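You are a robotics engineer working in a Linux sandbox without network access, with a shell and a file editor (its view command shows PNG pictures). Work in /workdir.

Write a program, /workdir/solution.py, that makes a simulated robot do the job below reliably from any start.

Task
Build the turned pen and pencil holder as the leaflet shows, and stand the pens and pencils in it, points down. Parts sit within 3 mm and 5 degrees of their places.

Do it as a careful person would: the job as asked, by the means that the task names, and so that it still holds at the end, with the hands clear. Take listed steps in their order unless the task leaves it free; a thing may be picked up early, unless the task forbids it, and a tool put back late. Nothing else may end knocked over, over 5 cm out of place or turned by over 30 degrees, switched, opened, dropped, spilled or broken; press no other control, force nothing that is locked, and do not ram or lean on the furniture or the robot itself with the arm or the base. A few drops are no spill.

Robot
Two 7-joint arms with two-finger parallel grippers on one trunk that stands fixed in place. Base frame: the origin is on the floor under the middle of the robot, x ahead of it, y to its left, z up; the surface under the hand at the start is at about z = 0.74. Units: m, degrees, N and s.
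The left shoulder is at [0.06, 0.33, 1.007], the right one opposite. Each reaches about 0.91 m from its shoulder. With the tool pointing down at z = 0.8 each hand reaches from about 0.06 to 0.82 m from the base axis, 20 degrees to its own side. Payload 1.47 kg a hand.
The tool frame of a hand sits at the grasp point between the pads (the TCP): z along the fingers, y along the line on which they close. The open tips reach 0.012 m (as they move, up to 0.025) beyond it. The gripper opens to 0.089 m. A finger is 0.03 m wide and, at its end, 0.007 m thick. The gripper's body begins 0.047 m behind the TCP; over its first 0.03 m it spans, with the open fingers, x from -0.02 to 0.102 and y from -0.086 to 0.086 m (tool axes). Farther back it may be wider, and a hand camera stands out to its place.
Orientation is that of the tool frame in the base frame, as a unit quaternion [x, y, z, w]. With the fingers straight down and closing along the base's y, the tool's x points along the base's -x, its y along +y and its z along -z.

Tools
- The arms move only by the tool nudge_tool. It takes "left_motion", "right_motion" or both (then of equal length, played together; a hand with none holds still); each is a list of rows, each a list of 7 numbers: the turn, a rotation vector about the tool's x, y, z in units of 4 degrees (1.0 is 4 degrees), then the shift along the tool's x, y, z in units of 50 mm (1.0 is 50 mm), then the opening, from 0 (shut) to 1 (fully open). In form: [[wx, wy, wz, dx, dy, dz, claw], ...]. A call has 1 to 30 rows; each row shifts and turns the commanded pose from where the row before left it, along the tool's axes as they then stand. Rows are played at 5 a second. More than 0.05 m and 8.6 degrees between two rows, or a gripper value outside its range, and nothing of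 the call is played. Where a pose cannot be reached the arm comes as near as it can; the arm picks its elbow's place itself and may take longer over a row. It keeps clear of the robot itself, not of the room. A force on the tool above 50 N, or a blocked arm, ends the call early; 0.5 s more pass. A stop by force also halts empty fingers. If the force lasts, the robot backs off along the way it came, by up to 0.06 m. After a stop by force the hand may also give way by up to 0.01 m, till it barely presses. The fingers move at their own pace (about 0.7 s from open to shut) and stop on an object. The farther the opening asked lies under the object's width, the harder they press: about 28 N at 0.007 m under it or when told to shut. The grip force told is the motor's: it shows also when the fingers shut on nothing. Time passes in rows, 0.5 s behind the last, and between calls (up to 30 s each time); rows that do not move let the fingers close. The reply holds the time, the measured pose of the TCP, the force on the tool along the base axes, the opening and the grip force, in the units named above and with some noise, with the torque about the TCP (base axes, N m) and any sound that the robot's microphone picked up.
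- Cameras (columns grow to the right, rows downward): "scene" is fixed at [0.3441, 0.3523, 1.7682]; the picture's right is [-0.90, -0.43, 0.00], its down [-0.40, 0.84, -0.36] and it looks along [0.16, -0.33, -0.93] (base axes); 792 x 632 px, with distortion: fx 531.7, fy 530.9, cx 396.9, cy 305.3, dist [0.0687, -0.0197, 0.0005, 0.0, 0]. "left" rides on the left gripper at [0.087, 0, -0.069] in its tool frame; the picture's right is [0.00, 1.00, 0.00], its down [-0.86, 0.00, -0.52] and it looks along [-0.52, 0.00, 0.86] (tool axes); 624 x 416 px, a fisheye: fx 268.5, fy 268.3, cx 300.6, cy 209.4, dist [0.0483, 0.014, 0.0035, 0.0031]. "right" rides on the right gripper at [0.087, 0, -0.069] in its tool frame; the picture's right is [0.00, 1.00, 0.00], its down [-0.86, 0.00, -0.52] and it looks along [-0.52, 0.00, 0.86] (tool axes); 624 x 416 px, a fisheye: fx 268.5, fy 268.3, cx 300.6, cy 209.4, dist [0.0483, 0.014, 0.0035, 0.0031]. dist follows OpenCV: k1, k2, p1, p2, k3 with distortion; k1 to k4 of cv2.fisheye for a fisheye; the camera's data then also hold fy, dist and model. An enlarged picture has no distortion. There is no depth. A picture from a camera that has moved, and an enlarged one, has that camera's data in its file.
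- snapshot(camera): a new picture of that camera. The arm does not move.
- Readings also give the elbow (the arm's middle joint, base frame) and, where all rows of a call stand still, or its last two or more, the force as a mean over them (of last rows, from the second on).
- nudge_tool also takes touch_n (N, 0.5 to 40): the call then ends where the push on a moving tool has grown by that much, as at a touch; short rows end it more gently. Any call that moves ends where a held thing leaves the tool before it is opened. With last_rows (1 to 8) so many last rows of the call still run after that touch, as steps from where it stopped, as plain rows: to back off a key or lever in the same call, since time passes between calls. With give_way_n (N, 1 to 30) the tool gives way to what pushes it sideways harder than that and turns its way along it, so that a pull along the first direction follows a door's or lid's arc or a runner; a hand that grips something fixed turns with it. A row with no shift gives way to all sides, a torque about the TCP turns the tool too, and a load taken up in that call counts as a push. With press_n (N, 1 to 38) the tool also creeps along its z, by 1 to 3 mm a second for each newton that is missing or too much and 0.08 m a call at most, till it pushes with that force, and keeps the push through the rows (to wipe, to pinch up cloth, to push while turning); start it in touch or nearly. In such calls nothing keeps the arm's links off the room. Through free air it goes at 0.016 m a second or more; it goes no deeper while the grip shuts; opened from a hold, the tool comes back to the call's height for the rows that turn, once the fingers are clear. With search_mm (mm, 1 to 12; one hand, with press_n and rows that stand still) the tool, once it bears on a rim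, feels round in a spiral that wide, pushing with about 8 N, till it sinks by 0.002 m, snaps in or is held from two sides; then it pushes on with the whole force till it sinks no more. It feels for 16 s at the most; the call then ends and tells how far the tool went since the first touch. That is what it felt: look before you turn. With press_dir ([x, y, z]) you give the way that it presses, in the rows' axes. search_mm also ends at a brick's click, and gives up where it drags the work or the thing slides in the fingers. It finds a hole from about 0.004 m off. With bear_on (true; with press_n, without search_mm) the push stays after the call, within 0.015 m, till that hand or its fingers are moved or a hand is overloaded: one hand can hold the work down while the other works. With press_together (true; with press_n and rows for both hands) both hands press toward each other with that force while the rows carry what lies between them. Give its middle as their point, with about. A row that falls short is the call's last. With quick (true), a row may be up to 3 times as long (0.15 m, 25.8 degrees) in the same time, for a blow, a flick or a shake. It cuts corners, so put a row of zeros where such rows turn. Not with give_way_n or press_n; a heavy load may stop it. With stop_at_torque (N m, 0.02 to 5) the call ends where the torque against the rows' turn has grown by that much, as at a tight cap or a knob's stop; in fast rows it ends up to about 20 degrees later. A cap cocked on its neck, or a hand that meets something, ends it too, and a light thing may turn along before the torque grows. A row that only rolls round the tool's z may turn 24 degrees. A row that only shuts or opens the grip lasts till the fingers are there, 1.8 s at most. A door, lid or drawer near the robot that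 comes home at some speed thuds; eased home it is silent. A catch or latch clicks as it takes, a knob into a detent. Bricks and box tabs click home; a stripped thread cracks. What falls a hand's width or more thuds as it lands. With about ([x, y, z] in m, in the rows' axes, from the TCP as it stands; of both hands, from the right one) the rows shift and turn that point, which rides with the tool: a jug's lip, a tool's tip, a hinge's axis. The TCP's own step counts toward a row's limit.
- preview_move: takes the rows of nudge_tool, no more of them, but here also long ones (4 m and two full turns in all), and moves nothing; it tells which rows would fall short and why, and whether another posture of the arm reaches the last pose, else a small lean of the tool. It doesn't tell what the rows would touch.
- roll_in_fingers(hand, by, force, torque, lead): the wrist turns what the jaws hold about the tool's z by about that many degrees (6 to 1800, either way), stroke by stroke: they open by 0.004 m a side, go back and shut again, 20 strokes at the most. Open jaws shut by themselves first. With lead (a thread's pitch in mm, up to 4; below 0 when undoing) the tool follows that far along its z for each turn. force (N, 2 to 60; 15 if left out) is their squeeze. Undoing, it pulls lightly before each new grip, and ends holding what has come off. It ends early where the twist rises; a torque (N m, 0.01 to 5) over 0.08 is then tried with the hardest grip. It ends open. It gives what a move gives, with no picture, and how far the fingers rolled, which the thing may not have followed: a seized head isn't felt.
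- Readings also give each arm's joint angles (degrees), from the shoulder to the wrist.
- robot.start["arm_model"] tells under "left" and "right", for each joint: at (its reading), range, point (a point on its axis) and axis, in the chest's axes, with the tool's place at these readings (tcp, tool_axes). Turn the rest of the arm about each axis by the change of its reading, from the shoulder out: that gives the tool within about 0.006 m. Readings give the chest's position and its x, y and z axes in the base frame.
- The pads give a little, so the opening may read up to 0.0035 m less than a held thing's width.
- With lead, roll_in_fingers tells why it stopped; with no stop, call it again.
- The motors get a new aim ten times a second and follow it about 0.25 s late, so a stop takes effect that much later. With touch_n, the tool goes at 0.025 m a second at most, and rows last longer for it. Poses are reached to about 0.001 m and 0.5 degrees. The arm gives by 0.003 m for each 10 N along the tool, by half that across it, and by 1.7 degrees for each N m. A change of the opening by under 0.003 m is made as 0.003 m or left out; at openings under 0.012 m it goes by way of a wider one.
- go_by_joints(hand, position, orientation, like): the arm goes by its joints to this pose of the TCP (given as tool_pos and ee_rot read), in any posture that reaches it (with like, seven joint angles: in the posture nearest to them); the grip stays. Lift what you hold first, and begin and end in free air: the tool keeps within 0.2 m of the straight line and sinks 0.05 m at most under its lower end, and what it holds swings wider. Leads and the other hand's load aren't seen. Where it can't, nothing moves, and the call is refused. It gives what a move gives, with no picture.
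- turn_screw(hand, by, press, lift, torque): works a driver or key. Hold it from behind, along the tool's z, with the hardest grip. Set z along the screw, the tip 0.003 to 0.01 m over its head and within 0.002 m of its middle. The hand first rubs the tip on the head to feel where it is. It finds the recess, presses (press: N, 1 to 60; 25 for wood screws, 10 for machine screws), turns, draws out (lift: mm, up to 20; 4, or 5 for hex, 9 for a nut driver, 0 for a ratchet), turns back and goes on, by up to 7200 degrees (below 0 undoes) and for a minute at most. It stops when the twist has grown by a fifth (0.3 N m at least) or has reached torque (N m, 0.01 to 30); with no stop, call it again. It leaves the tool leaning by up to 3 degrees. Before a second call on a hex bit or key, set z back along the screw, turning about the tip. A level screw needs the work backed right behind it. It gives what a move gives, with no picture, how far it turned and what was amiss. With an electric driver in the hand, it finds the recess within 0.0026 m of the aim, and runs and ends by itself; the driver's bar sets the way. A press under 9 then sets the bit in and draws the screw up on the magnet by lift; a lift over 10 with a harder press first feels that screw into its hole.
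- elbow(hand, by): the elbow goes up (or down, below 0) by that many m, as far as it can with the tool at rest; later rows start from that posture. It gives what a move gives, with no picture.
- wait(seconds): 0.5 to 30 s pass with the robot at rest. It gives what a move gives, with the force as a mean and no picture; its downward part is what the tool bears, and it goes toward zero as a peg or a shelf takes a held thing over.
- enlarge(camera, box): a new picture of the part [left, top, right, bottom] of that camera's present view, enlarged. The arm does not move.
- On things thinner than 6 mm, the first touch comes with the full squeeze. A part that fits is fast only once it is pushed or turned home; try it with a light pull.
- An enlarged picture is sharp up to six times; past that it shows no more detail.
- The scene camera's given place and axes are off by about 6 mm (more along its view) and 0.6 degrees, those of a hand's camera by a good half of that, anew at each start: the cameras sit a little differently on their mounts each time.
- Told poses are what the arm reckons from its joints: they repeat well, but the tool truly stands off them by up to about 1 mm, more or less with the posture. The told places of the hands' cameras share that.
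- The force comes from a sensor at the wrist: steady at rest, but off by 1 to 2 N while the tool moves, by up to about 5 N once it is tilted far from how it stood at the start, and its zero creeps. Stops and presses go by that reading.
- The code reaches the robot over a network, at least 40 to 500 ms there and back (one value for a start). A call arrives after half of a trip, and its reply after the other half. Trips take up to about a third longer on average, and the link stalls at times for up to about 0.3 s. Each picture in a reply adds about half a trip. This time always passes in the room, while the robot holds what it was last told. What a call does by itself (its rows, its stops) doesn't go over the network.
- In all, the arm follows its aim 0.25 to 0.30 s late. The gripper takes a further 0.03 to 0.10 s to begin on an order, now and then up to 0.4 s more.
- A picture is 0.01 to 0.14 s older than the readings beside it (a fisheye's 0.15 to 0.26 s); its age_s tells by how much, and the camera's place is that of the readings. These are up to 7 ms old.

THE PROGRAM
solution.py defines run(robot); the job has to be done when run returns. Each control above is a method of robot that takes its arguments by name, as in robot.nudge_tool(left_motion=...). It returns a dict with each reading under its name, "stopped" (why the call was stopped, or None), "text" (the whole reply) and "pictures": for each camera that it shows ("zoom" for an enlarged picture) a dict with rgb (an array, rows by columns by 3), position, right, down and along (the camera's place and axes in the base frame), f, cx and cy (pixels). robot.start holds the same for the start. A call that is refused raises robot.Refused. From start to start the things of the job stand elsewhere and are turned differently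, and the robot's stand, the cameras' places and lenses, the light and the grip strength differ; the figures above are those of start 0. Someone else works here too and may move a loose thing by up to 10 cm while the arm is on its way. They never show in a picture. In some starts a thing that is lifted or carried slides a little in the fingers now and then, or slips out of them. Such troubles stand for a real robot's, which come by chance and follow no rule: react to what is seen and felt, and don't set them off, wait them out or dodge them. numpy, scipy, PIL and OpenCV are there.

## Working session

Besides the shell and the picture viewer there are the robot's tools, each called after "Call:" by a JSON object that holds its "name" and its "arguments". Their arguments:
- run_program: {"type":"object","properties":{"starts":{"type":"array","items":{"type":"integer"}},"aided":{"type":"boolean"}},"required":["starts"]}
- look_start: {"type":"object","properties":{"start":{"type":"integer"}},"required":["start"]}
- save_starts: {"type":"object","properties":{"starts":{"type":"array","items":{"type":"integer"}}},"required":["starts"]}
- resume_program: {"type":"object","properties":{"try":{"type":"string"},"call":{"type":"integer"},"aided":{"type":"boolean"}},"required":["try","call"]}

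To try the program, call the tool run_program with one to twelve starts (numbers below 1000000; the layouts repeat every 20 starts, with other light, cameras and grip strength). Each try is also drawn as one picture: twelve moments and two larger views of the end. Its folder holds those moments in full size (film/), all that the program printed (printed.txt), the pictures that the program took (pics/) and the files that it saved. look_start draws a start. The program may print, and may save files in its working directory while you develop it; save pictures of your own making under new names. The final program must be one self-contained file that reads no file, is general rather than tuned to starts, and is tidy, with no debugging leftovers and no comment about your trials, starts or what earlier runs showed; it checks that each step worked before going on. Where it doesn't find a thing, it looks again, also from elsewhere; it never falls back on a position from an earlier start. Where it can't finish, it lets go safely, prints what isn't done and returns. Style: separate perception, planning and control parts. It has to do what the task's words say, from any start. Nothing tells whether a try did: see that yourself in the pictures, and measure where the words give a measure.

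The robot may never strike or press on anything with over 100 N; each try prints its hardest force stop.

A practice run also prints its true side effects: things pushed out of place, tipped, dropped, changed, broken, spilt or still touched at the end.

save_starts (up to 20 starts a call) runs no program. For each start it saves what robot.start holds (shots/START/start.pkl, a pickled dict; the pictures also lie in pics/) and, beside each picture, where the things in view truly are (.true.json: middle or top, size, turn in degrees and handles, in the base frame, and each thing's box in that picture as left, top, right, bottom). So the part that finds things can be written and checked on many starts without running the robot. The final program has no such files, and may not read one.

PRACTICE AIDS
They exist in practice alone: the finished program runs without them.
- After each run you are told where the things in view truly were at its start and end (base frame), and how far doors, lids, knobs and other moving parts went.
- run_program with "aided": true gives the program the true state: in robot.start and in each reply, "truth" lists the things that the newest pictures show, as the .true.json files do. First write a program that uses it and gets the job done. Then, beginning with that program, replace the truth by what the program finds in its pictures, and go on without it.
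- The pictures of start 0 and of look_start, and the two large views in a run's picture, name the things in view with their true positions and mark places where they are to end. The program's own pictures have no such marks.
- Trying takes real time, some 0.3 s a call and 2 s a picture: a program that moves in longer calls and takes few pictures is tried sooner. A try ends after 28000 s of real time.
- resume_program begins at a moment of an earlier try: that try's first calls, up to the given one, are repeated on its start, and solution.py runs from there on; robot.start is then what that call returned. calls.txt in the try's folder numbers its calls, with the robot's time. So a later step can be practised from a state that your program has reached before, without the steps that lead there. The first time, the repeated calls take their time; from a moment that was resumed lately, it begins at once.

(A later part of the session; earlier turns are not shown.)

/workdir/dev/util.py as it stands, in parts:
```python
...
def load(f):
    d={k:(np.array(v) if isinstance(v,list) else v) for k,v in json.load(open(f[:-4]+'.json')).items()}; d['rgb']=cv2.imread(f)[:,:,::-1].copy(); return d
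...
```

```bash
cd /workdir && cat src/30_planning.py
```

```text
# ======================================================================================================================
# Planning
# ======================================================================================================================

HOVER = 0.05   # from this far over a station the hand looks before it goes down


@dataclass(eq=False)
class Thing:
    kind: Kind
    pose: Pose
    placed: bool = False


class World:
    """What is known of the things on the table."""

    def __init__(self):
        self.things = []

    def all(self, kind, placed=None):
        return [t for t in self.things if t.kind is kind and placed in (None, t.placed)]

    def one(self, kind, placed=None):
        return next(iter(self.all(kind, placed)), None)

    def solids(self, *without):
        return [(t.kind.shape, t.pose) for t in self.things if t not in without]

    def spheres(self, *without):
        found = [np.c_[pose(shape.spheres()[:, :3] * MM), shape.spheres()[:, 3] * MM] for shape, pose in self.solids(*without)]
        return np.concatenate([np.zeros((0, 4)), *found])

    def support(self, kind):
        """The thing that a part of this kind is set into."""
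        below = TOP if kind.slender else BASE if kind in (FOOT, DISH) else STACK[STACK.index(kind) - 1]
        return self.one(below, placed=True)

    def seat(self, kind, hole=0):
        """Where a part of this kind belongs, by the present pose of its support."""
        support, base = self.support(kind), self.one(BASE)
        if kind.slender:
            mouth = support.pose(np.array([*TOP.shape.holes[hole][0], TOP.shape.FACE]) * MM)
            return upright(mouth - Z * (HOLDER_DEPTH - (11 if kind is PENCIL else 2)) * MM)
        along = {FOOT: BASE.shape.BIG[0], DISH: BASE.shape.SMALL[0]}.get(kind, 0)
        return upright(support.pose(np.array([along, 0, support.kind.shape.height]) * MM) - Z * kind.shoulder * MM, base.pose.yaw)

    def move_assembly(self, member, pose):
        """Takes a new pose for one member of the holder; the others go along."""
        base = self.one(BASE)
        swing = wrap(pose.yaw - member.pose.yaw) if member is base else 0
        change = upright(pose.p, swing) @ Pose(-member.pose.p)
        for thing in self.things:
            if thing.placed:
                thing.pose = change @ thing.pose
        member.pose = pose


class Arm:
    """An arm's kinematics, for many poses at once."""
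    EASY_POSTURE = (0, 0, 0, 120, 0, 40, 0)

    def __init__(self, start, hand):
        model, chest = start["arm_model"][hand], Pose(start["chest position"], np.array(start["chest axes"]).T)
        self.zero, self.limits = np.radians(model["at"]), np.radians(model["range"])
        self.points, self.axes = chest(model["point"]), unit(np.array(model["axis"]) @ chest.R.T)
        self.tool = chest @ Pose(model["tcp"], Rotation.from_matrix(np.array(model["tool_axes"]).T).as_matrix())
        self.shoulder = self.points[1]

    def forward(self, angles):
        """The tools' places and orientations, and the joints' places and axes."""
        rotation, shift, points, axes = np.tile(np.eye(3), (len(angles), 1, 1)), np.zeros((len(angles), 3)), [], []
        for point, axis, angle in zip(self.points, self.axes, (angles - self.zero).T):
            points.append(rotation @ point + shift)
            axes.append(rotation @ axis)
            rotation = rotation @ Rotation.from_rotvec(angle[:, None] * axis).as_matrix()
            shift = points[-1] - rotation @ point
        return rotation @ self.tool.p + shift, rotation @ self.tool.R, np.stack(points, 1), np.stack(axes, 1)

    def solve(self, tools):
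        """Joint angles near the easy posture for these tool poses, and whether each pose is met."""
        places, turns = np.array([t.p for t in tools]), np.array([t.R for t in tools])
        angles = np.tile(np.radians(self.EASY_POSTURE), (len(tools), 1))
        angles[:, 0] = np.arctan2(*(places - self.shoulder).T[1::-1])
        for step in range(40):
            place, rotation, points, axes = self.forward(angles)
            error = np.hstack([places - place, 0.25 * Rotation.from_matrix(turns @ rotation.transpose(0, 2, 1)).as_rotvec()])
            rates = np.concatenate([np.cross(axes, place[:, None] - points), 0.25 * axes], 2)
            inverse = rates @ np.linalg.inv(rates.transpose(0, 2, 1) @ rates + 2e-4 * np.eye(6))
            relax = angles * [0, 0, -0.3, 0, -0.1, 0, 0] * (step < 28)
            change = relax + np.einsum("nij,nj->ni", inverse, error - np.einsum("nij,ni->nj", rates, relax))
            angles = np.clip(angles + change / np.maximum(1, np.abs(change).max(1, keepdims=True) / 0.3), *self.limits.T)
        return angles, np.linalg.norm(error, axis=1) < MM

    def strain(self, tools):
        """For each tool pose a cost that grows toward the arm's limits and singular postures, and the forearm's points."""
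        angles, met = self.solve(tools)
        margin = np.degrees(np.minimum(angles - self.limits[:, 0], self.limits[:, 1] - angles).min(1))
        elbow, wrist = np.degrees(angles[:, 3]), np.degrees(np.abs(angles[:, 5]))
        cost = (np.maximum(0, 25 - margin) / 10) ** 2 + (np.maximum(0, elbow - 135) / 12) ** 2 + np.maximum(0, 15 - wrist) / 10
        joints = self.forward(angles)[2]
        forearm = np.concatenate([np.linspace(joints[:, a], joints[:, a + 1], 6, axis=1) for a in (3, 4, 5)], 1)
        return np.where(met & (margin > 4), cost, np.inf), forearm


def leaning_tool(azimuth, tilt):
    """The orientation of a tool that points down and leans its tip toward the azimuth, its camera on that side."""
    return turn(Z, azimuth) @ turn(Y, -tilt) @ np.diag([1.0, -1.0, -1.0])


def standing_grip(kind, tilt, yaw=0.0):
    """A part's pose in the tool frame when it is taken, standing, with the tool at this tilt."""
    orientation, side, slope = leaning_tool(0, tilt), np.copysign(1, tilt), np.radians(abs(tilt))
    short_of_axis = min(Gripper.HALF_PAD * np.cos(slope), 3 / max(np.tan(slope), 0.01))
    corner = orientation @ [-side * Gripper.HALF_PAD, 0, Gripper.tip_at(kind.width)]
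    tool = Pose((np.array([-side * short_of_axis, 0, kind.grip_height]) - corner) * MM, orientation)
    return tool.inverse() @ upright((0, 0, 0), yaw)


def clearance(tool, gripper, spheres, load=None):
    """The gap (mm) between the hand, with its load given as (shape, pose in the tool frame), and the obstacles."""
    near = spheres[np.linalg.norm(spheres[:, :3] - tool(-0.06 * Z), axis=1) < 0.27]
    points, radii = tool.inverse()(near[:, :3]) / MM, near[:, 3] / MM
    gaps = gripper.distance(points)
    if load is not None:
        shape, grip = load
        local = grip.inverse()(points * MM) / MM - shape.height / 2 * Z
        outside = np.stack([np.hypot(local[:, 0], local[:, 1]) - shape.radius, np.abs(local[:, 2]) - shape.height / 2], 1)
        gaps = np.minimum(gaps, np.linalg.norm(np.maximum(outside, 0), axis=1) + np.minimum(outside.max(1), 0))
    return min((gaps - radii).min(initial=np.inf), (tool(gripper.corners * MM)[..., 2].min() - TABLE) / MM)


@dataclass
class Station:
    """A tool pose at which a part is taken or set down, reached from straight above."""
    tool: Pose
    cost: float


class Planner:
    FOREARM_RADIUS = 0.06
    CARRY_GAP = 15.0
    LOWEST_CARRY = 0.055   # clears any loose part on the table, also one that has been moved meanwhile

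    def __init__(self, start, world):
        self.arms, self.world = {hand: Arm(start, hand) for hand in HANDS}, world

    def stations(self, hand, thing, grips, pose, rise, opening, beside=()):
        """For each grip, the best station with the thing at this pose or an equivalent one; None if there is none.

        The arm must also reach the pose rise higher. Contact with the things listed in beside is expected."""
        arm, kind = self.arms[hand], thing.kind
        outward, options = heading(pose.p - arm.shoulder), []
        for index, grip in enumerate(grips):
            for yaw in np.arange(0, 360, kind.period or 10):
                tool = pose @ upright((0, 0, 0), yaw) @ grip.inverse()
                swing = abs(wrap(heading(np.cross(Z, tool.R[:, 1])) - outward))
                if swing <= 100:
                    options.append((index, tool, (swing / 45) ** 2))
        best = [None] * len(grips)
        if not options:
            return best
        low, forearms = arm.strain([tool for _, tool, _ in options])
        high, _ = arm.strain([tool.shifted(Z * rise) for _, tool, _ in options])
        spheres, gripper = self.world.spheres(thing, *beside), Gripper(opening)
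        for k in np.argsort(np.maximum(low, high) + [option[2] for option in options]):
            index, tool, cost = options[k]
            cost += max(low[k], high[k])
            if not np.isfinite(cost) or (best[index] and best[index].cost <= cost):
                continue
            gap = min(clearance(tool.shifted(Z * up), gripper, spheres) for up in (0, 0.02, 0.05))
            forearm_gap = (np.linalg.norm(forearms[k][:, None] - spheres[::3, :3], axis=2)).min(initial=np.inf)
            cost += (max(0, 9 - gap) / 3.5) ** 2
            if gap > 1.5 and forearm_gap > self.FOREARM_RADIUS and (best[index] is None or cost < best[index].cost):
                best[index] = Station(tool, cost)
        return best

    def height_over(self, thing, place):
        """The height at which a carried thing's underside is clear of all that stands round this place."""
        spheres = self.world.spheres(thing)
        close = np.linalg.norm(spheres[:, :2] - place[:2], axis=1) < (thing.kind.shape.radius + 25) * MM
        return (spheres[close, 2] + spheres[close, 3]).max(initial=TABLE) + self.CARRY_GAP * MM

    def setting(self, hand, thing, grips, seat):
        """Stations for setting a thing down at the seat."""
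        kind = thing.kind
        beside = [self.world.support(kind)] if kind in STACK[1:] else []
        return self.stations(hand, thing, grips, seat, self.height_over(thing, seat.p) - seat.p[2] + 0.01, kind.release, beside)

    def transfer(self, thing, seat):
        """The hand, grip and station with which the thing is best taken to the seat, or None."""
        kind, plans = thing.kind, []
        tilts = range(10, 36, 5) if kind.slender else range(-20 if kind is DISH else 5, 60, 5)
        choices = list(itertools.product(tilts, np.arange(0, kind.period, 12) if kind.period else (0,)))
        grips = [standing_grip(kind, *choice) for choice in choices]
        for hand in HANDS:
            if max(level_distance(p, self.arms[hand].shoulder) for p in (thing.pose.p, seat.p)) > 0.93:
                continue
            across = max(0, -np.sign(self.arms[hand].shoulder[1]) * thing.pose.p[1] - 0.1) / 0.1
            takes = self.stations(hand, thing, grips, thing.pose, self.LOWEST_CARRY + 0.015, kind.opening)
            sets = self.setting(hand, thing, grips, seat)
            plans += [(take.cost + put.cost + ((tilt - 20) / 15) ** 2 + across ** 2, hand, grip, take)
                      for (tilt, _), grip, take, put in zip(choices, grips, takes, sets) if take and put]
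        return min(plans, key=lambda plan: plan[0]) if plans else None

    def arc(self, hand, start, goal):
        """Poses from the start to the goal, swung round the shoulder so that they stay in reach."""
        centre = self.arms[hand].shoulder
        radii = [level_distance(pose.p, centre) for pose in (start, goal)]
        first, swing = heading(start.p - centre), wrap(heading(goal.p - centre) - heading(start.p - centre))
        rest = Rotation.from_matrix(turn(Z, -swing) @ goal.R @ start.R.T).as_rotvec()
        count = int(max(level_distance(start.p, goal.p) / 0.02, start.angle_to(goal) / 6)) + 2
        return [Pose([*(centre + np.interp(s, (0, 1), radii) * turn(Z, first + s * swing) @ X)[:2], start.p[2] + s * (goal.p[2] - start.p[2])],
                     turn(Z, s * swing) @ Rotation.from_rotvec(s * rest).as_matrix() @ start.R) for s in np.linspace(0, 1, count)]

    def route(self, hand, start, goal, opening, carried=None, grip=None):
        """Poses from the start to the goal that rise only once, and only as far as the things on the way demand."""
        spheres, gripper = self.world.spheres(carried), Gripper(opening)
        load = None if carried is None else (carried.kind.shape, grip)
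        gap = self.CARRY_GAP if carried else 2 * self.CARRY_GAP
        poses = self.arc(hand, start, goal)
        heights = []
        for pose in poses:
            lowest = min(pose(gripper.corners * MM)[..., 2].min(), (pose @ grip).p[2] if carried else np.inf)
            pose = pose.shifted(Z * max(TABLE + self.LOWEST_CARRY - lowest, 0))
            while clearance(pose, gripper, spheres, load) < gap and pose.p[2] < 1.3:
                pose = pose.shifted(Z * 0.006)
            heights.append(pose.p[2])
        heights = np.minimum(np.maximum.accumulate(heights), np.maximum.accumulate(heights[::-1])[::-1])
        heights = [heights[max(k - 1, 0):k + 2].max() for k in range(len(poses))]
        return [*(Pose([*pose.p[:2], z], pose.R) for pose, z in zip(poses, heights)), goal]
```

```bash
cd /workdir && cat src/40_control.py; cat dev/build.py dev/rec.py
```

```text
# ======================================================================================================================
# Control
# ======================================================================================================================

class Setback(Exception):
    """A step went otherwise than planned; it can be begun anew after a fresh look."""


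class Rig:
    """The robot's arms and hand cameras."""

    def __init__(self, robot):
        self.robot, self.state = robot, robot.start
        pictures = robot.start["pictures"]
        self.mounts = {hand: self.tool(hand).inverse() @ camera_pose(pictures[hand]) for hand in HANDS}
        self.lenses = {hand: Lens(pictures[hand]) for hand in HANDS}
        self.aims = {hand: self.tool(hand) for hand in HANDS}
        self.asked_opening = {hand: self.opening(hand) for hand in HANDS}

    def call(self, control, **arguments):
        reply = getattr(self.robot, control)(**arguments)
        self.state = {**self.state, **reply}
        return reply

    def tool(self, hand):
        return Pose(self.state[f"{hand}_tool_pos"], Rotation.from_quat(self.state[f"{hand}_ee_rot"]).as_matrix())

    def eye(self, hand):
        return self.tool(hand) @ self.mounts[hand]

    def opening(self, hand):
        return self.state[f"{hand}_grip_width"] / MM

    def force(self, hand):
        return np.array(self.state[f"{hand}_contact_force"], float)

    def row(self, hand, start=None, end=None):
        step = Pose() if start is None else start.inverse() @ end
        twist = Rotation.from_matrix(step.R).as_rotvec(degrees=True)
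        claw = np.clip(self.asked_opening[hand] / Gripper.FULL_OPENING, 0, 1)
        return [float(value) for value in (*twist / 4, *step.p / 0.05, claw)]

    def follow(self, hand, poses, stride=30.0, **options):
        """Leads the tool through the poses, at most stride mm in a row. False if it was stopped or fell short."""
        path = [self.aims[hand]]
        for pose in poses:
            last = path[-1]
            count = int(np.ceil(max(np.linalg.norm(pose.p - last.p) / (stride * MM), last.angle_to(pose) / 6) - 0.01))
            path += [last.toward(pose, share) for share in np.linspace(0, 1, count + 1)[1:]]
        for first in range(0, len(path) - 1, 28):
            part = path[first:first + 29]
            rows = [self.row(hand, a, b) for a, b in zip(part, part[1:])]
            stopped = self.call("nudge_tool", **{f"{hand}_motion": rows + [self.row(hand)] * 2}, **options)["stopped"]
            tool = self.tool(hand)
            if stopped or np.linalg.norm(tool.p - part[-1].p) > 10 * MM or tool.angle_to(part[-1]) > 3:
                self.aims[hand] = tool
                return False
            self.aims[hand] = part[-1] if options else part[-1].toward(tool, 0.4)
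        return True

    def shift(self, hand, way, stride=10.0, **options):
        return self.follow(hand, [self.aims[hand].shifted(way)], stride, **options)

    def set_opening(self, hand, opening):
        self.asked_opening[hand] = opening
        self.call("nudge_tool", **{f"{hand}_motion": [self.row(hand)] * 3})

    def unwind(self, hand, goal, posture):
        """Goes to a pose in free air by the joints, which puts the arm into the given posture."""
        quaternion = Rotation.from_matrix(goal.R).as_quat()
        self.call("go_by_joints", hand=hand, position=goal.p.tolist(), orientation=quaternion.tolist(), like=list(posture))
        self.call("wait", seconds=0.5)
        self.aims[hand] = goal

    def view(self, hand, picture, blockers):
        return View(picture, self.eye(hand), [(Gripper(self.opening(hand)), self.tool(hand)), *blockers])

    def wide_view(self, hand, blockers=()):
        return self.view(hand, self.call("snapshot", camera=hand)["pictures"][hand], blockers)

    def close_picture(self, hand, points):
        """An enlarged picture that holds these points, as far as the camera sees them."""
        lens = self.lenses[hand]
        pixels = lens.project(self.eye(hand).inverse()(points))
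        middle, half = (pixels.min(0) + pixels.max(0)) / 2, max(np.ptp(pixels, axis=0).max() / 2, 45)
        middle = np.clip(middle, 20, lens.size - 20)
        box = np.r_[np.maximum(middle - half, 0), np.minimum(middle + half, lens.size)]
        return self.call("enlarge", camera=hand, box=[int(v) for v in box])["pictures"]["zoom"]

    def close_view(self, hand, solids, margin, blockers=()):
        """An enlarged view of these (shape, pose) pairs with a margin (mm) round them."""
        points = [pose(circle(shape.radius + margin, z, count=12)[0] * MM) for shape, pose in solids for z in (0, shape.height)]
        return self.view(hand, self.close_picture(hand, np.concatenate(points)), blockers)


class Job:
    LOOKOUTS = [((0.42, 0.47, 0), (0.50, 0.20, -10)), ((0.36, 0.25, -20), (0.60, 0.32, 10))]
    LOOKOUT_HEIGHT, LOOKOUT_TILT = 1.10, 30
    SEEN = 0.33

    def __init__(self, robot):
        self.rig, self.world = Rig(robot), World()
        self.planner = Planner(robot.start, self.world)
        self.parked = set()

    # ---- Getting about -----------------------------------------------------------------------------------------------

    def lookout(self, hand, x, y, azimuth):
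        side = 1 if hand == "left" else -1
        return Pose((x, side * y, self.LOOKOUT_HEIGHT), leaning_tool(side * azimuth, self.LOOKOUT_TILT))

    def travel(self, hand, goal, carried=None, grip=None):
        self.parked.discard(hand)
        route = self.planner.route(hand, self.rig.aims[hand], goal, self.rig.opening(hand), carried, grip)
        if not self.rig.follow(hand, route, 25 if carried else 40):
            raise Setback(f"the {hand} hand was held up on its way")

    def park(self, hand):
        if hand not in self.parked:
            home = self.lookout(hand, *self.LOOKOUTS[0][0])
            self.travel(hand, home)
            self.rig.unwind(hand, home, self.posture(hand, home))
            self.parked.add(hand)

    def posture(self, hand, tool):
        return np.degrees(self.planner.arms[hand].solve([tool])[0][0]).tolist()

    # ---- Looking -----------------------------------------------------------------------------------------------------

    def prepare(self):
        """Brings the arms into their working posture and finds out how the cameras sit on the hands."""
        for hand in HANDS:
            home = self.lookout(hand, *self.LOOKOUTS[0][0])
            self.rig.unwind(hand, home, self.posture(hand, home))
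            self.parked.add(hand)
        for hand in HANDS:
            shots = []
            for opening in (22, 54, Gripper.FULL_OPENING):
                self.rig.set_opening(hand, opening)
                outline = Gripper(opening).silhouette()[0]
                around = self.rig.tool(hand)(np.concatenate([outline + 0.01 * s * axis for axis in (X, Y) for s in (1, -1)]))
                shots.append((self.rig.close_picture(hand, around), self.rig.opening(hand)))
            fit = calibrate_mount(self.rig.mounts[hand], shots)
            self.rig.mounts[hand] = fit.pose

    def best_camera(self, shape, pose):
        """The hand whose camera has the best sight of a solid."""
        def merit(hand):
            eye, points = self.rig.eye(hand), pose(circle(shape.radius, shape.height, count=24)[0] * MM)
            pixels, lens = self.rig.lenses[hand].project(eye.inverse()(points)), self.rig.lenses[hand]
            seen = ((pixels > 0) & (pixels < lens.size * [1, 0.88])).all(1)
            seen &= ~Gripper(self.rig.opening(hand)).hides(self.rig.tool(hand), points, eye.p)
            return seen.mean() * unit(eye.p - pose.p)[2]

        return max(HANDS, key=merit)

    def survey(self, lookouts):
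        views = []
        for spot in lookouts:
            for hand in HANDS:
                if not (hand in self.parked and spot == self.LOOKOUTS[0][0]):
                    self.travel(hand, self.lookout(hand, *spot))
            views += [self.rig.wide_view(hand) for hand in HANDS]
        table, world = TableMap(views), self.world
        pose = table.search(standing_pattern(LEAFLET), range(-30, 31, 3), near=((0.9, 0), 400))[0][1]
        fit = locate(views, LEAFLET.shape, pose, (8, 15, 0), (0, 0, 2))
        world.things = [t for t in world.things if t.placed] + [Thing(LEAFLET, fit.pose)]
        for kind in (PEN, PENCIL):
            places = table.search(standing_pattern(kind), count=3 - len(world.all(kind)), apart=25)
            self.note("standing", None, None, kind.name, [(round(score, 2), np.round(pose.p[:2], 3).tolist()) for score, pose in places])
            world.things += [Thing(kind, pose.shifted(Z * RACK.shape.FLOOR * MM)) for score, pose in places if score > 0.4]
        row = [t.pose.p for t in world.things if t.kind.slender and not t.placed]
        pose = table.search(standing_pattern(RACK), range(0, 180, 4), near=(np.mean(row, 0), 120))[0][1]
        world.things.append(Thing(RACK, locate(views, RACK.shape, pose, (8, 8, 0), (0, 0, 3)).pose))
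        close_views, found = [], []
        for kind in (BASE, *STACK, DISH):
            if world.one(kind):
                continue
            places = table.search(standing_pattern(kind), range(0, 180, 10) if kind is BASE else (0,), count=4, apart=50)
            for score, pose in places:
                if score < max(0.3, 0.7 * places[0][0]):
                    break
                view = next((v for p, r, v in close_views if level_distance(p, pose.p) < 0.015 and r >= kind.shape.radius), None)
                if view is None:
                    view = self.rig.close_view(self.best_camera(kind.shape, pose), [(kind.shape, pose)], 20, world.solids())
                    close_views.append((pose.p, kind.shape.radius, view))
                fit = recognise([view], kind, pose)
                found.append((fit.quality + 0.3 * score, kind, fit))
        for merit, kind, fit in sorted(found, key=lambda entry: -entry[0]):
            taken = any(level_distance(t.pose.p, fit.pose.p) < 0.05 for t in world.things if not t.kind.slender)
            if fit.quality > self.SEEN and not world.one(kind) and not taken:
                world.things.append(Thing(kind, fit.pose, placed=kind is BASE))

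    def look_at(self, hand, thing, shift, twist=(0, 0, 0), load=()):
        """Fits a thing near its known pose in a new enlarged picture."""
        shape = thing.kind.shape
        view = self.rig.close_view(hand, [(shape, thing.pose)], np.max(shift) + 4, self.world.solids(thing) + list(load))
        return locate([view], shape, thing.pose, shift, twist)

    # ---- Handling ----------------------------------------------------------------------------------------------------

    def take(self, hand, thing, grip, station):
        rig, kind = self.rig, thing.kind
        twist = (1.5, 1.5, 0) if kind.slender else (0, 0, 6 if kind.period else 0)
        rig.set_opening(hand, kind.opening)
        self.travel(hand, station.tool.shifted(Z * HOVER))
        held = station.tool.inverse() @ thing.pose
        fit = self.look_at(hand, thing, (10, 10, 2), twist)
        if fit.quality < self.SEEN:
            raise Setback(f"the {kind.name} isn't where it was")
        yaw = fit.pose.yaw if kind.period else thing.pose.yaw
        thing.pose = fit.pose
        goal = upright(fit.pose.p, yaw) @ held.inverse()
        if kind.slender:
            goal = goal.shifted((fit.pose.R[:, 2] - Z) * kind.grip_height * MM)
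        rig.follow(hand, [goal.shifted(Z * HOVER * 0.8)])
        if not rig.follow(hand, [goal], 5, touch_n=7):
            raise Setback(f"the fingers met something at the {kind.name}")
        fit = self.look_at(hand, thing, (3, 3, 2), twist)
        thing.pose = fit.pose
        rig.set_opening(hand, max(kind.width - 9, 0))
        if abs(rig.opening(hand) - kind.width) > 2.5:
            raise Setback(f"the fingers missed the {kind.name}")
        grip = rig.tool(hand).inverse() @ thing.pose
        rig.shift(hand, Z * (0.06 if kind.slender else 0.02))
        return self.grip_seen(hand, thing, grip)

    def grip_seen(self, hand, thing, grip):
        """The thing's pose in the tool frame as the camera shows it now."""
        kind = thing.kind
        if abs(self.rig.opening(hand) - kind.width) > 3.5:
            raise Setback(f"the {kind.name} has left the fingers")
        view = self.rig.close_view(hand, [(kind.shape, self.rig.tool(hand) @ grip)], 12)
        view.change_frame(self.rig.tool(hand))
        twist = (0.4, 4, 0.4) if not kind.period else (3, 4, 4)
        fit = locate([view], kind.shape, grip, (4, 1, 4), twist, grip.inverse()(Z * 0.01))
        thing.pose = self.rig.tool(hand) @ fit.pose
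        return fit.pose

    def press_home(self, hand, goal):
        """Lowers a part onto its seat; where it catches on the chamfer, the hand pushes on and yields sideways."""
        rig = self.rig
        idle = rig.force(hand)
        rig.follow(hand, [goal.shifted(-Z * 0.003)], 1, touch_n=16)
        for _ in range(6):
            push = rig.force(hand) - idle
            self.note("contact", hand, goal)
            if push[2] > 13 or (push[2] > 2 and rig.tool(hand).p[2] < goal.p[2] + 0.5 * MM):
                break
            rig.shift(hand, (0.3 * push * [1, 1, 0] - 2.5 * Z) * MM, 1, touch_n=16)
        rig.follow(hand, [rig.tool(hand)])

    def put(self, hand, thing, grip, hole):
        rig, world, kind = self.rig, self.world, thing.kind
        support = world.support(kind)
        seat = world.seat(kind, hole)
        station = self.planner.setting(hand, thing, [grip], seat)[0]
        if station is None:
            raise Setback(f"the {kind.name} can't be set down as it is held")
        rise = self.planner.height_over(thing, seat.p) - seat.p[2]
        back = np.cross(station.tool.R[:, 1], Z) * (kind.shape.radius + 35) * MM
        stand_off = station.tool.shifted(Z * rise + back)
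        while clearance(stand_off, Gripper(kind.width), world.spheres(thing), (kind.shape, grip)) < Planner.CARRY_GAP:
            stand_off = stand_off.shifted(Z * 0.01)
        self.travel(hand, stand_off, thing, grip)
        grip = self.grip_seen(hand, thing, grip)
        for member in [world.one(BASE), support] if kind is TOP else [support]:
            fit = self.look_at(hand, member, (8, 8, 3), (0, 0, 4 if member.kind.period else 0))
            if fit.quality < self.SEEN:
                raise Setback(f"the {member.kind.name} isn't where it was")
            world.move_assembly(member, fit.pose)
        seat = world.seat(kind, hole)
        swing = wrap((station.tool @ grip).yaw - seat.yaw)
        seat = seat @ upright((0, 0, 0), swing - wrap(swing, kind.period) if kind.period else swing)
        entry = support.pose.p[2] + (TOP.shape.FACE if kind.slender else support.kind.shape.height) * MM - seat.p[2]
        goal = seat @ grip.inverse()
        rig.follow(hand, [Pose([*goal.p[:2], rig.aims[hand].p[2]], goal.R), goal.shifted(Z * (entry + 0.008))], 15)
        grip = self.grip_seen(hand, thing, grip)
        goal = seat @ grip.inverse()
        rig.follow(hand, [goal.shifted(Z * (entry + 0.004))])
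        if kind.slender:
            rig.follow(hand, [goal.shifted(Z * (entry - 0.025))], 2, touch_n=4)
            rig.follow(hand, [goal], 5, touch_n=4)
            self.note("contact", hand, goal)
        else:
            self.press_home(hand, goal)
        rig.set_opening(hand, kind.release)
        rig.shift(hand, Z * HOVER)
        thing.pose, thing.placed = seat, True
        fit = self.look_at(hand, thing, (3, 3, 12 if kind.slender else 4), (3, 3, 4 if kind.period else 0))
        self.note("seated", hand, None, (fit.pose.p - seat.p) / MM, fit.pose.lean)
        thing.pose = fit.pose if kind.slender or kind is TOP else upright(fit.pose.p, seat.yaw)

    def note(self, *arguments):
        pass

    def drifted(self, hand):
        angles = self.rig.state[f"{hand}_joint angles"]
        return np.abs(np.subtract(angles, self.posture(hand, self.rig.tool(hand)))).max() > 25

    def build(self):
        self.prepare()
        self.survey(self.LOOKOUTS[0])
        for number, kind in enumerate(STEPS):
            hole = (2 * len(self.world.all(kind, True)) + (kind is PENCIL)) if kind.slender else 0
            for attempt in range(3):
                try:
                    thing = min(self.world.all(kind, placed=False), key=lambda t: t.pose.p[0])
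                    cost, hand, grip, station = self.planner.transfer(thing, self.world.seat(kind, hole))
                    for other in HANDS:
                        if other != hand or self.drifted(hand):
                            self.park(other)
                    grip = self.take(hand, thing, grip, station)
                    self.put(hand, thing, grip, hole)
                    break
                except Setback as setback:
                    print(setback)
                    self.note("setback", hand, None, setback)
                    self.rig.set_opening(hand, kind.opening)
                    self.rig.shift(hand, Z * 0.05)
                    self.survey(self.LOOKOUTS[0])
            else:
                return
        for hand in HANDS:
            self.park(hand)


def run(robot):
    Job(robot).build()
import glob,sys
src=''.join(open(f).read() for f in sorted(glob.glob('/workdir/src/*.py')))
open('/workdir/dev/sol.py','w').write(src)
if len(sys.argv)>1:
    extra='' if sys.argv[1]=='final' else ''.join(open('/workdir/dev/'+f).read() for f in sys.argv[1:])
    open('/workdir/solution.py','w').write(src+extra)


# ---- development recorder -------------------------------------------------------------------------------------------
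import os, pickle, time, traceback
_LOG = open('trace.txt', 'w'); _S = dict(n=0, rig=None, truth=None, fits=[])
def _log(*a):
    print(*[np.round(x, 2).tolist() if isinstance(x, np.ndarray) else round(float(x), 2) if isinstance(x, (float, np.floating)) else x for x in a], file=_LOG, flush=True)
_call = Rig.call
def _rcall(self, control, **kw):
    _S['rig'] = self; _S['n'] += 1
    r = _call(self, control, **kw)
    if r.get('truth') and r.get('pictures'): _S['truth'] = r['truth']
    if r.get('stopped'): _log('  #%d' % _S['n'], 'STOPPED', r['stopped'][:110])
    for line in r['text'].split('\n'):
        if any(w in line.lower() for w in ('sound', 'thud', 'click', 'heard', 'search', 'press')): _log('  #%d' % _S['n'], 'TEXT', line[:300])
    return r
Rig.call = _rcall
_follow = Rig.follow
def _rfollow(self, hand, poses, stride=30.0, **o):
    p0 = self.tool(hand).p; ok = _follow(self, hand, poses, stride, **o); t = self.tool(hand)
    _log('  #%d' % _S['n'], 'move', hand[0], '%.1fmm' % (np.linalg.norm(poses[-1].p - p0) / MM), 'err', (t.p - poses[-1].p) / MM, t.angle_to(poses[-1]), 'F', self.force(hand), '' if ok else 'NOT OK', o or '', np.round(self.state[hand + '_joint angles']).astype(int) if len(poses) > 3 else '')
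    return ok
Rig.follow = _rfollow
_NAMES = {id(k.shape): k.name for k in (BASE, *STEPS, RACK, LEAFLET)}
_locate = locate
def locate(views, shape, pose, *a, **kw):
    fit = _locate(views, shape, pose, *a, **kw); name = _NAMES.get(id(shape), '?'); err = ''
    tn = {'pen': 'turned pen', 'pencil': 'green pencil', 'rack': 'drying block'}.get(name, name)
    T = [t for t in _S['truth'] or [] if t['name'] == tn]
    if T:
        c = fit.pose(Z * shape.height / 2 * MM); c = _S['frame'](c) if c[2] < 0.5 else c; t = min(T, key=lambda t: np.linalg.norm(c - t['centre']))
        err = 'TRUTH d=%s tilt %s' % (np.round((c - t['centre']) / MM, 1).tolist(), t['tilt']) + (' dyaw %.1f' % wrap((_S['frame'] @ fit.pose if fit.pose.p[2] < 0.5 else fit.pose).yaw - t['yaw'], 120) if name in ('drilled top', 'desk base') else '')
    if not (_S.get('quiet') and fit.quality < 0.5 and name == 'drilled top'): _log('  #%d' % _S['n'], 'fit', name, 'q', fit.quality, 'n', fit.count, 'moved', (fit.pose.p - pose.p) / MM, 'lean', (_S['frame'] @ fit.pose if fit.pose.p[2] < 0.5 else fit.pose).lean, 'turned', fit.pose.angle_to(pose), err)
    if len(views) == 1:
        v = views[0]; last = _S['fits'][-1] if _S['fits'] else None
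        if last and last['n'] == _S['n'] and last['name'] == name and last['q'] >= fit.quality: return fit
        im = np.clip(255 * (v.rgb / 255) ** 0.75, 0, 255).astype(np.uint8)[:, :, ::-1].copy()
        for u in v.project(shape.edges(fit.pose, v.pose.p, v.blockers)[0]):
            if np.abs(u).max() < 3000: cv2.circle(im, (int(round(u[0])), int(round(u[1]))), 1, (255, 255, 0), -1)
        cv2.putText(im, '%d %s q%.2f' % (_S['n'], name, fit.quality), (5, 20), 0, .7, (0, 255, 255), 2)
        cv2.imwrite('fit_%03d_%s.jpg' % (_S['n'], name.replace(' ', '_')), im)
        _S['fits'].append(dict(n=_S['n'], name=name, q=fit.quality, cam=(v.pose.p, v.pose.R), start=(pose.p, pose.R), fit=(fit.pose.p, fit.pose.R), args=(a, kw), truth=_S['truth'],
                               blockers=[(_NAMES.get(id(s)) or s.half * 2, p.p, p.R) for s, p in v.blockers], lens=(v.lens.focal, v.lens.centre, v.lens.fisheye)))
    return fit
def _note(self, tag, hand=None, goal=None, *rest):
    _log('#%d' % _S['n'], tag.upper(), hand, *([(self.rig.tool(hand).p - goal.p) / MM, 'F', self.rig.force(hand)] if goal else []), *rest)
Job.note = _note
_transfer = Planner.transfer
def _rtransfer(self, thing, *a, **kw):
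    t = time.time(); r = _transfer(self, thing, *a, **kw)
    _log('#%d' % _S['n'], 'PLAN', thing.kind.name, thing.pose.p, r and (round(float(r[0]), 1), r[1], 'tilt %.0f' % (180 - r[3].tool.lean), 'az %.0f' % heading(np.cross(Z, r[3].tool.R[:, 1]))), '%.1fs' % (time.time() - t))
    return r
Planner.transfer = _rtransfer
_run = run
def run(robot):
    try: _run(robot)
    except Exception: _log(traceback.format_exc()); print(traceback.format_exc()[-200:])
    pickle.dump(_S['fits'], open('fits.pkl', 'wb'))

_recognise = recognise
def recognise(*a):
    _S['quiet'] = True
    try: return _recognise(*a)
    finally: _S['quiet'] = False

_cf = View.change_frame
def _rcf(self, frame): _S['frame'] = frame; _cf(self, frame)
View.change_frame = _rcf
```

```bash
cd /workdir && cat dev/util.py dev/t18.py dev/mos.py dev/refit.py; ls runs/013_start4 | head -30; ls runs/013_start4/pics | head; python3 - <<'E'
import json,glob
for s in range(20):
    T=json.load(open(glob.glob(f'shots/{s}/pics/*scene.true.json')[0])) if glob.glob(f'shots/{s}/pics/*scene.true.json') else json.load(open(glob.glob(f'shots/{s}/*scene*.true.json')[0]))
    if s==0: print(str(T)[:600])
E
```

```text
import json,cv2,glob,pickle,numpy as np,sys
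sys.path.insert(0,'/workdir/dev')
np.set_printoptions(precision=4,suppress=True,linewidth=160)
def load(f):
    d={k:(np.array(v) if isinstance(v,list) else v) for k,v in json.load(open(f[:-4]+'.json')).items()}; d['rgb']=cv2.imread(f)[:,:,::-1].copy(); return d
def save(f,im): cv2.imwrite(f,np.ascontiguousarray(im[:,:,::-1]) if im.ndim==3 else im)
def mosaic(ims,cols):
    h=max(i.shape[0] for i in ims); w=max(i.shape[1] for i in ims); rows=-(-len(ims)//cols)
    o=np.zeros((rows*h,cols*w,3),np.uint8)
    for k,i in enumerate(ims):
        if i.ndim==2: i=np.dstack([i]*3)
        o[k//cols*h:k//cols*h+i.shape[0],k%cols*w:k%cols*w+i.shape[1]]=i
    return o
def loadlog(d):
    L=pickle.load(open(d+'/log.pkl','rb'))
    log=L['log'] if isinstance(L,dict) else L
    for l in log:
        p=l['pic']
        if p['rgb'].ndim<3: p['rgb']=cv2.imdecode(p['rgb'],1)
    return L
RUNS=sorted(glob.glob('/workdir/runs/00[78]_*/log.pkl')); RUNS=[r[:-8] for r in RUNS]
from util import *
from sol import *
import time
K={'desk base':BASE,'turned pen':PEN,'green pencil':PENCIL,**{k.name:k for k in STEPS}}
def world_of(k):
    T={}
    for f in glob.glob(f'shots/{k}/pics/*true.json'):
        for t in json.load(open(f))['things']: T[t['name'],tuple(t['centre'])]=t
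    w=World()
    for t in T.values():
        if t['name'] in K: w.things.append(Thing(K[t['name']],upright([*t['centre'][:2],t['foot_top_z'][0]],t['yaw']),t['name']=='desk base'))
    row=np.array(sorted([t.pose.p.tolist() for t in w.things if t.kind.slender])); w.things.append(Thing(RACK,upright([*row.mean(0)[:2],TABLE],heading(row[-1]-row[0]))))
    LF={0:(.801,.004),1:(.802,.065),2:(.857,.016),3:(.845,.031),4:(.801,-.031),5:(.855,-.045),6:(.797,.121),8:(.796,-.083),10:(.796,-.056),13:(.849,.145),18:(.797,.021),19:(.824,.119)}
    if k in LF: w.things.append(Thing(LEAFLET,upright([*LF[k],TABLE])))
    return w
if __name__=='__main__':
  for k in map(int,sys.argv[1:]):
    s=pickle.load(open(f'shots/{k}/start.pkl','rb')); w=world_of(k); P=Planner(s,w); out=[]; t0=time.time()
    for kind in STEPS:
        hole=(2*len(w.all(kind,True))+(kind is PENCIL)) if kind.slender else 0
        th=min(w.all(kind,False),key=lambda t:t.pose.p[0]); seat=w.seat(kind,hole); r=P.transfer(th,seat)
        out.append('%s:'%kind.name[:3]+('None' if r is None else '%s%.0f/%.1f'%(r[1][0],180-r[3].tool.lean,r[0]))); th.pose,th.placed=seat,True
    print(k,*out,'%.0fs'%(time.time()-t0))
import sys,glob; sys.path.insert(0,'/workdir/dev')
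from util import *
d=glob.glob('/workdir/runs/%s*'%sys.argv[1])[0]; S=int(sys.argv[2]); cols=int(sys.argv[3]); ims=[]
for n in sys.argv[4:]:
    for f in sorted(glob.glob(d+'/fit_%03d_*.jpg'%int(n)))[:2]:
        im=cv2.imread(f); k=S/max(im.shape[:2]); ims.append(cv2.resize(im,None,fx=k,fy=k,interpolation=cv2.INTER_AREA))
cv2.imwrite('/workdir/dev/a.png',mosaic(ims,cols))
import sys,glob; sys.path.insert(0,'/workdir/dev')
from util import *
from sol import *
KINDS={k.name:k for k in (BASE,*STEPS,RACK,LEAFLET)}
def records(run):
    d=glob.glob('/workdir/runs/%s*'%run)[0]; out=[]
    calls=[int(l.split()[0]) for l in open(d+'/calls.txt') if l.split()[-1] in('enlarge','snapshot')]
    files=[x for x in sorted(glob.glob(d+'/pics/*.png'),key=lambda x:int(x.split('/')[-1].split('_')[0])) if '/000_' not in x]
    assert len(calls)==len(files),(len(calls),len(files))
    M=dict(zip(calls,files))
    for f in pickle.load(open(d+'/fits.pkl','rb')):
        f['file']=M[f['n']]; out.append(f)
    return out
def view_of(f):
    bl=[(KINDS[n].shape if isinstance(n,str) else Gripper(n),Pose(p,R)) for n,p,R in f['blockers']]
    return View(load(f['file']),Pose(*f['cam']),bl)
def overlay(v,shape,pose,k=1):
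    im=np.clip(255*(v.rgb/255)**0.75,0,255).astype(np.uint8); im=cv2.resize(im,None,fx=k,fy=k,interpolation=cv2.INTER_CUBIC)
    for u in v.project(shape.edges(pose,v.pose.p,v.blockers)[0]):
        if np.abs(u).max()<3000: cv2.circle(im,(int(round((u[0]+.5)*k-.5)),int(round((u[1]+.5)*k-.5))),1,(0,255,255),-1)
    return im
calls.txt
film
film.png
fit_023_desk_base.jpg
fit_024_cup_foot.jpg
fit_025_cup_foot.jpg
fit_026_cup_foot.jpg
fit_027_cup_foot.jpg
fit_028_tall_maple_ring.jpg
fit_028_walnut_band.jpg
fit_029_red_band.jpg
fit_030_grooved_cup_rim.jpg
fit_031_drilled_top.jpg
fit_032_paper_clip_dish.jpg
fit_042_cup_foot.jpg
fit_045_cup_foot.jpg
fit_057_cup_foot.jpg
fit_058_cup_foot.jpg
fit_059_cup_foot.jpg
fit_060_cup_foot.jpg
fit_061_tall_maple_ring.jpg
fit_061_walnut_band.jpg
fit_062_red_band.jpg
fit_063_grooved_cup_rim.jpg
fit_064_drilled_top.jpg
fit_065_paper_clip_dish.jpg
fit_075_cup_foot.jpg
fit_078_cup_foot.jpg
fit_091_cup_foot.jpg
fit_092_cup_foot.jpg
000_left.json
000_left.png
000_right.json
000_right.png
000_scene.json
000_scene.png
007_zoom.json
007_zoom.png
009_zoom.json
009_zoom.png
{'time_s': 0.0, 'things': [{'name': 'desk base', 'centre': [0.594, -0.001, 0.75], 'size': [0.19, 0.11, 0.02], 'yaw': -93.0, 'tilt': 0, 'foot_top_z': [0.74, 0.76], 'box': [321, 250, 373, 336]}, {'name': 'cup foot', 'centre': [0.575, 0.192, 0.76], 'size': [0.08, 0.08, 0.041], 'yaw': 80.0, 'tilt': 0, 'foot_top_z': [0.74, 0.781], 'box': [300, 354, 345, 400]}, {'name': 'walnut band', 'centre': [0.702, 0.379, 0.748], 'size': [0.08, 0.08, 0.016], 'yaw': 139.0, 'tilt': 0, 'foot_top_z': [0.74, 0.756], 'box': [189, 417, 236, 463]}, {'name': 'tall maple ring', 'centre': [0.717, 0.221, 0.757], 'size': [0.
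```

```bash
cd /workdir && grep -n -B6 -A1 "left the tool" runs/013_start*/trace.txt | cut -c1-210 | grep -E "move|STOPPED" | head -40
```

```text
runs/013_start1/trace.txt-84-  #99 fit red band q 0.71 n 392 moved [0.35, 0.62, 0.83] lean 0.0 turned 0.0 TRUTH d=[0.2, -0.2, -0.2] tilt 0
runs/013_start1/trace.txt-85-  #100 move l 9.7mm err [0.78, 0.55, 0.22] 0.21 F [-0.8, 0.2, -0.3]   
runs/013_start1/trace.txt-86-  #101 move l 40.2mm err [0.38, 0.15, 0.82] 0.21 F [-0.4, 0.3, -0.2]  {'touch_n': 7} 
runs/013_start1/trace.txt-87-  #102 fit red band q 0.72 n 390 moved [-0.04, 0.19, 0.21] lean 0.0 turned 0.0 TRUTH d=[0.2, -0.0, 0.1] tilt 0
runs/013_start1/trace.txt-88-  #104 move l 19.4mm err [0.68, 0.35, 0.32] 0.21 F [-0.3, 0.2, 0.1]   
runs/013_start1/trace.txt-89-  #105 fit red band q 0.74 n 390 moved [-0.04, 0.08, -0.03] lean 0.07 turned 0.07 TRUTH d=[-0.4, 1.1, -0.2] tilt 0
runs/013_start1/trace.txt:90:  #106 STOPPED stopped in row 15 (left hand): the held thing left the tool; the commanded pose is now the measured one
runs/013_start1/trace.txt-91-  #106 move l 311.9mm err [9.3, 56.52, -11.34] 6.94 F [-0.5, 0.5, 0.0] NOT OK  [10, 7, 8, 127, -1, 41, -2]
runs/013_start1/trace.txt-149-  #165 fit drilled top q 0.64 n 429 moved [0.43, 1.03, 0.35] lean 0.0 turned 0.04 TRUTH d=[0.8, 0.4, -0.3] tilt 0 dyaw -0.1
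runs/013_start1/trace.txt-150-  #166 move l 10.7mm err [0.07, -0.42, 0.1] 0.11 F [-0.5, 0.3, 0.4]   
runs/013_start1/trace.txt-151-  #167 move l 40.1mm err [-0.33, -0.12, 0.0] 0.11 F [-0.6, 0.1, 0.4]  {'touch_n': 7} 
runs/013_start1/trace.txt-152-  #168 fit drilled top q 0.65 n 360 moved [-0.16, -0.33, -0.07] lean 0.0 turned 0.08 TRUTH d=[0.6, 0.1, -0.4] tilt 0 dyaw -0.2
runs/013_start1/trace.txt-153-  #170 move l 19.9mm err [-0.43, 0.08, 0.1] 0.11 F [-0.6, 0.3, -0.1]   
runs/013_start1/trace.txt-154-  #171 fit drilled top q 0.63 n 282 moved [-0.01, -0.0, 0.08] lean 0.15 turned 0.16 TRUTH d=[0.5, 0.3, 0.5] tilt 0 dyaw -0.1
runs/013_start1/trace.txt:155:  #172 STOPPED stopped in row 7 (left hand): the held thing left the tool; the commanded pose is now the measured one
runs/013_start1/trace.txt-156-  #172 move l 332.4mm err [-17.09, -208.96, -81.75] 17.61 F [-0.7, 0.5, 0.1] NOT OK  [20, 23, 24, 116, -19, 24, 11]
runs/013_start1/trace.txt-320-  #340 move r 289.5mm err [0.73, 0.49, 0.91] 0.17 F [0.3, -0.4, -0.1]   [10, 32, 7, 81, -7, 48, 9]
runs/013_start1/trace.txt-321-  #341 fit pencil q 0.71 n 124 moved [-0.22, -1.81, 0.55] lean 0.77 turned 0.77 TRUTH d=[0.3, -0.7, 0.5] tilt 1
runs/013_start1/trace.txt-322-  #342 move r 11.1mm err [-0.12, -0.37, 0.87] 0.17 F [0.1, -0.1, 0.1]   
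runs/013_start1/trace.txt-323-  #343 move r 40.9mm err [0.38, -0.37, 0.07] 0.17 F [0.4, 0.0, -0.2]  {'touch_n': 7} 
runs/013_start1/trace.txt-324-  #344 fit pencil q 0.76 n 123 moved [0.77, -0.02, -0.15] lean 1.02 turned 0.25 TRUTH d=[0.7, -0.8, 0.4] tilt 1
runs/013_start1/trace.txt:325:  #346 STOPPED stopped in row 5 (right hand): the held thing left the tool; the commanded pose is now the measured one
runs/013_start1/trace.txt-326-  #346 move r 59.8mm err [0.28, -0.17, -15.43] 0.34 F [-0.1, -0.8, 1.0] NOT OK  
runs/013_start2/trace.txt-67-  #80 fit tall maple ring q 0.61 n 405 moved [0.19, 0.17, 0.37] lean 0.0 turned 0.0 TRUTH d=[0.4, 0.4, 0.5] tilt 0
runs/013_start2/trace.txt-68-  #81 move l 10.3mm err [-0.75, -0.14, -0.51] 0.07 F [0.2, 0.1, 0.1]   
runs/013_start2/trace.txt-69-  #82 move l 39.5mm err [-0.55, -0.24, 0.19] 0.07 F [0.0, 0.1, 0.0]  {'touch_n': 7} 
runs/013_start2/trace.txt-70-  #83 fit tall maple ring q 0.63 n 402 moved [0.09, -0.01, 0.03] lean 0.0 turned 0.0 TRUTH d=[0.5, 0.4, 0.5] tilt 0
runs/013_start2/trace.txt-71-  #85 move l 19.6mm err [-0.25, -0.54, 0.79] 0.07 F [0.3, -0.1, -0.3]   
runs/013_start2/trace.txt-72-  #86 fit tall maple ring q 0.63 n 393 moved [-0.18, 0.37, 0.12] lean 0.25 turned 0.25 TRUTH d=[0.5, 0.8, -0.2] tilt 0
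runs/013_start2/trace.txt:73:  #87 STOPPED stopped in row 7 (left hand): the held thing left the tool; the commanded pose is now the measured one
runs/013_start2/trace.txt-74-  #87 move l 143.0mm err [44.28, 50.4, 5.06] 4.48 F [-0.1, 0.4, 0.1] NOT OK  [18, 14, 6, 122, -3, 28, 2]
runs/013_start4/trace.txt-48-  #69 move r 280.9mm err [-0.4, 0.0, -0.3] 0.27 F [0.1, 0.0, 0.0]   [-24, -39, -3, 140, 14, 54, -33]
runs/013_start4/trace.txt-49-  #74 move r 742.3mm err [-0.1, 0.41, 0.37] 0.28 F [0.1, 0.3, 0.1]   [39, 32, 22, 106, -25, 26, 17]
runs/013_start4/trace.txt-50-  #75 fit cup foot q 0.63 n 377 moved [2.69, -0.12, -0.72] lean 0.0 turned 0.0 TRUTH d=[-0.5, 0.1, 0.6] tilt 0
runs/013_start4/trace.txt-51-  #76 move r 11.4mm err [-0.19, -0.16, -0.31] 0.34 F [0.1, -0.2, 0.1]   
runs/013_start4/trace.txt-52-  #77 move r 39.7mm err [0.11, 0.44, -0.11] 0.34 F [0.4, -0.1, 0.2]  {'touch_n': 7} 
runs/013_start4/trace.txt-53-  #78 fit cup foot q 0.63 n 372 moved [0.48, -0.25, 0.24] lean 0.0 turned 0.0 TRUTH d=[-0.0, -0.1, 0.8] tilt 0
runs/013_start4/trace.txt:54:  #80 STOPPED stopped in row 4 (right hand): the held thing left the tool; the commanded pose is now the measured one
runs/013_start4/trace.txt-55-  #80 move r 19.8mm err [-0.19, 0.14, -0.61] 0.39 F [0.2, 0.0, 0.1] NOT OK  
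runs/013_start4/trace.txt-287-  #316 move r 290.5mm err [0.17, 0.5, 0.97] 0.39 F [-0.2, 0.4, 0.2]   [-12, 39, 17, 71, -12, 56, 4]
```

```bash
cd /workdir && python3 - <<'E'
import json,glob
known={'desk base','cup foot','walnut band','tall maple ring','red band','grooved cup rim','drilled top','paper clip dish','turned pen','green pencil'}
for s in range(20):
    T={}
    for f in glob.glob(f'shots/{s}/pics/*true.json'):
        for t in json.load(open(f))['things']: T[t['name'],tuple(t['centre'])]=t
    b=[t for t in T.values() if t['name']=='desk base'][0]
    print(s,'base',b['centre'][:2],b['yaw'],[(t['name'],[round(c,2) for c in t['centre'][:2]],round(t['foot_top_z'][1]-.74,2)) for t in T.values() if t['name'] not in known])
E
grep -h SETBACK runs/013*/trace.txt
```

```text
0 base [0.594, -0.001] -93.0 [('star knob', [0.52, -0.47], 0.02)]
1 base [0.578, 0.05] -88.0 [('drying block', [0.65, -0.2], 0.05), ('star knob', [0.52, -0.41], 0.02)]
2 base [0.548, 0.022] -178.0 [('steel collar', [0.56, -0.51], 0.01), ('star knob', [0.56, -0.41], 0.02)]
3 base [0.648, -0.031] -87.0 [('star knob', [0.56, -0.47], 0.02), ('drying block', [0.68, -0.29], 0.05)]
4 base [0.649, -0.137] -11.0 [('star knob', [0.52, -0.52], 0.02)]
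5 base [0.498, -0.093] -172.0 []
6 base [0.663, 0.146] -7.0 [('drying block', [0.58, -0.18], 0.05), ('star knob', [0.52, -0.36], 0.02)]
7 base [0.57, 0.1] -90.0 [('steel collar', [0.52, -0.46], 0.01), ('padauk segment', [0.5, -0.82], 0.02)]
8 base [0.598, -0.142] -85.0 [('star knob', [0.52, -0.56], 0.02), ('drying block', [0.71, -0.38], 0.05)]
9 base [0.49, 0.045] 169.0 [('star knob', [0.56, -0.36], 0.02), ('drying block', [0.68, -0.16], 0.05)]
10 base [0.561, -0.06] -89.0 [('star knob', [0.52, -0.52], 0.02), ('drying block', [0.62, -0.34], 0.05)]
11 base [0.534, 0.088] 176.0 [('steel collar', [0.52, -0.46], 0.01), ('padauk segment', [0.5, -0.82], 0.02)]
12 base [0.489, 0.002] -8.0 [('drying block', [0.63, -0.26], 0.05), ('star knob', [0.52, -0.41], 0.02)]
13 base [0.576, 0.07] -51.0 [('steel collar', [0.56, -0.51], 0.01), ('star knob', [0.56, -0.41], 0.02)]
14 base [0.62, 0.15] -90.0 [('star knob', [0.56, -0.32], 0.02), ('drying block', [0.66, -0.14], 0.05)]
15 base [0.606, -0.019] -87.0 [('drying block', [0.62, -0.28], 0.05), ('star knob', [0.52, -0.47], 0.02)]
16 base [0.6, 0.114] -10.0 [('star knob', [0.56, -0.36], 0.02), ('drying block', [0.56, -0.19], 0.05)]
17 base [0.421, -0.099] 166.0 [('drying block', [0.64, -0.23], 0.05), ('star knob', [0.52, -0.47], 0.02)]
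18 base [0.459, -0.062] -68.0 [('star knob', [0.52, -0.47], 0.02), ('drying block', [0.62, -0.24], 0.05)]
19 base [0.517, 0.138] -37.0 [('steel collar', [0.56, -0.51], 0.01), ('padauk segment', [0.55, -0.87], 0.02)]
#106 SETBACK left the left hand was held up on its way
#172 SETBACK left the left hand was held up on its way
#346 SETBACK right the pencil has left the fingers
#87 SETBACK left the left hand was held up on its way
#40 SETBACK right the cup foot isn't where it was
#46 SETBACK right the fingers missed the cup foot
#80 SETBACK right the cup foot has left the fingers
#322 SETBACK right the pen has left the fingers
#340 SETBACK right the pen isn't where it was
#358 SETBACK right the pen isn't where it was
#136 SETBACK right the right hand was held up on its way
#176 SETBACK right the right hand was held up on its way
```

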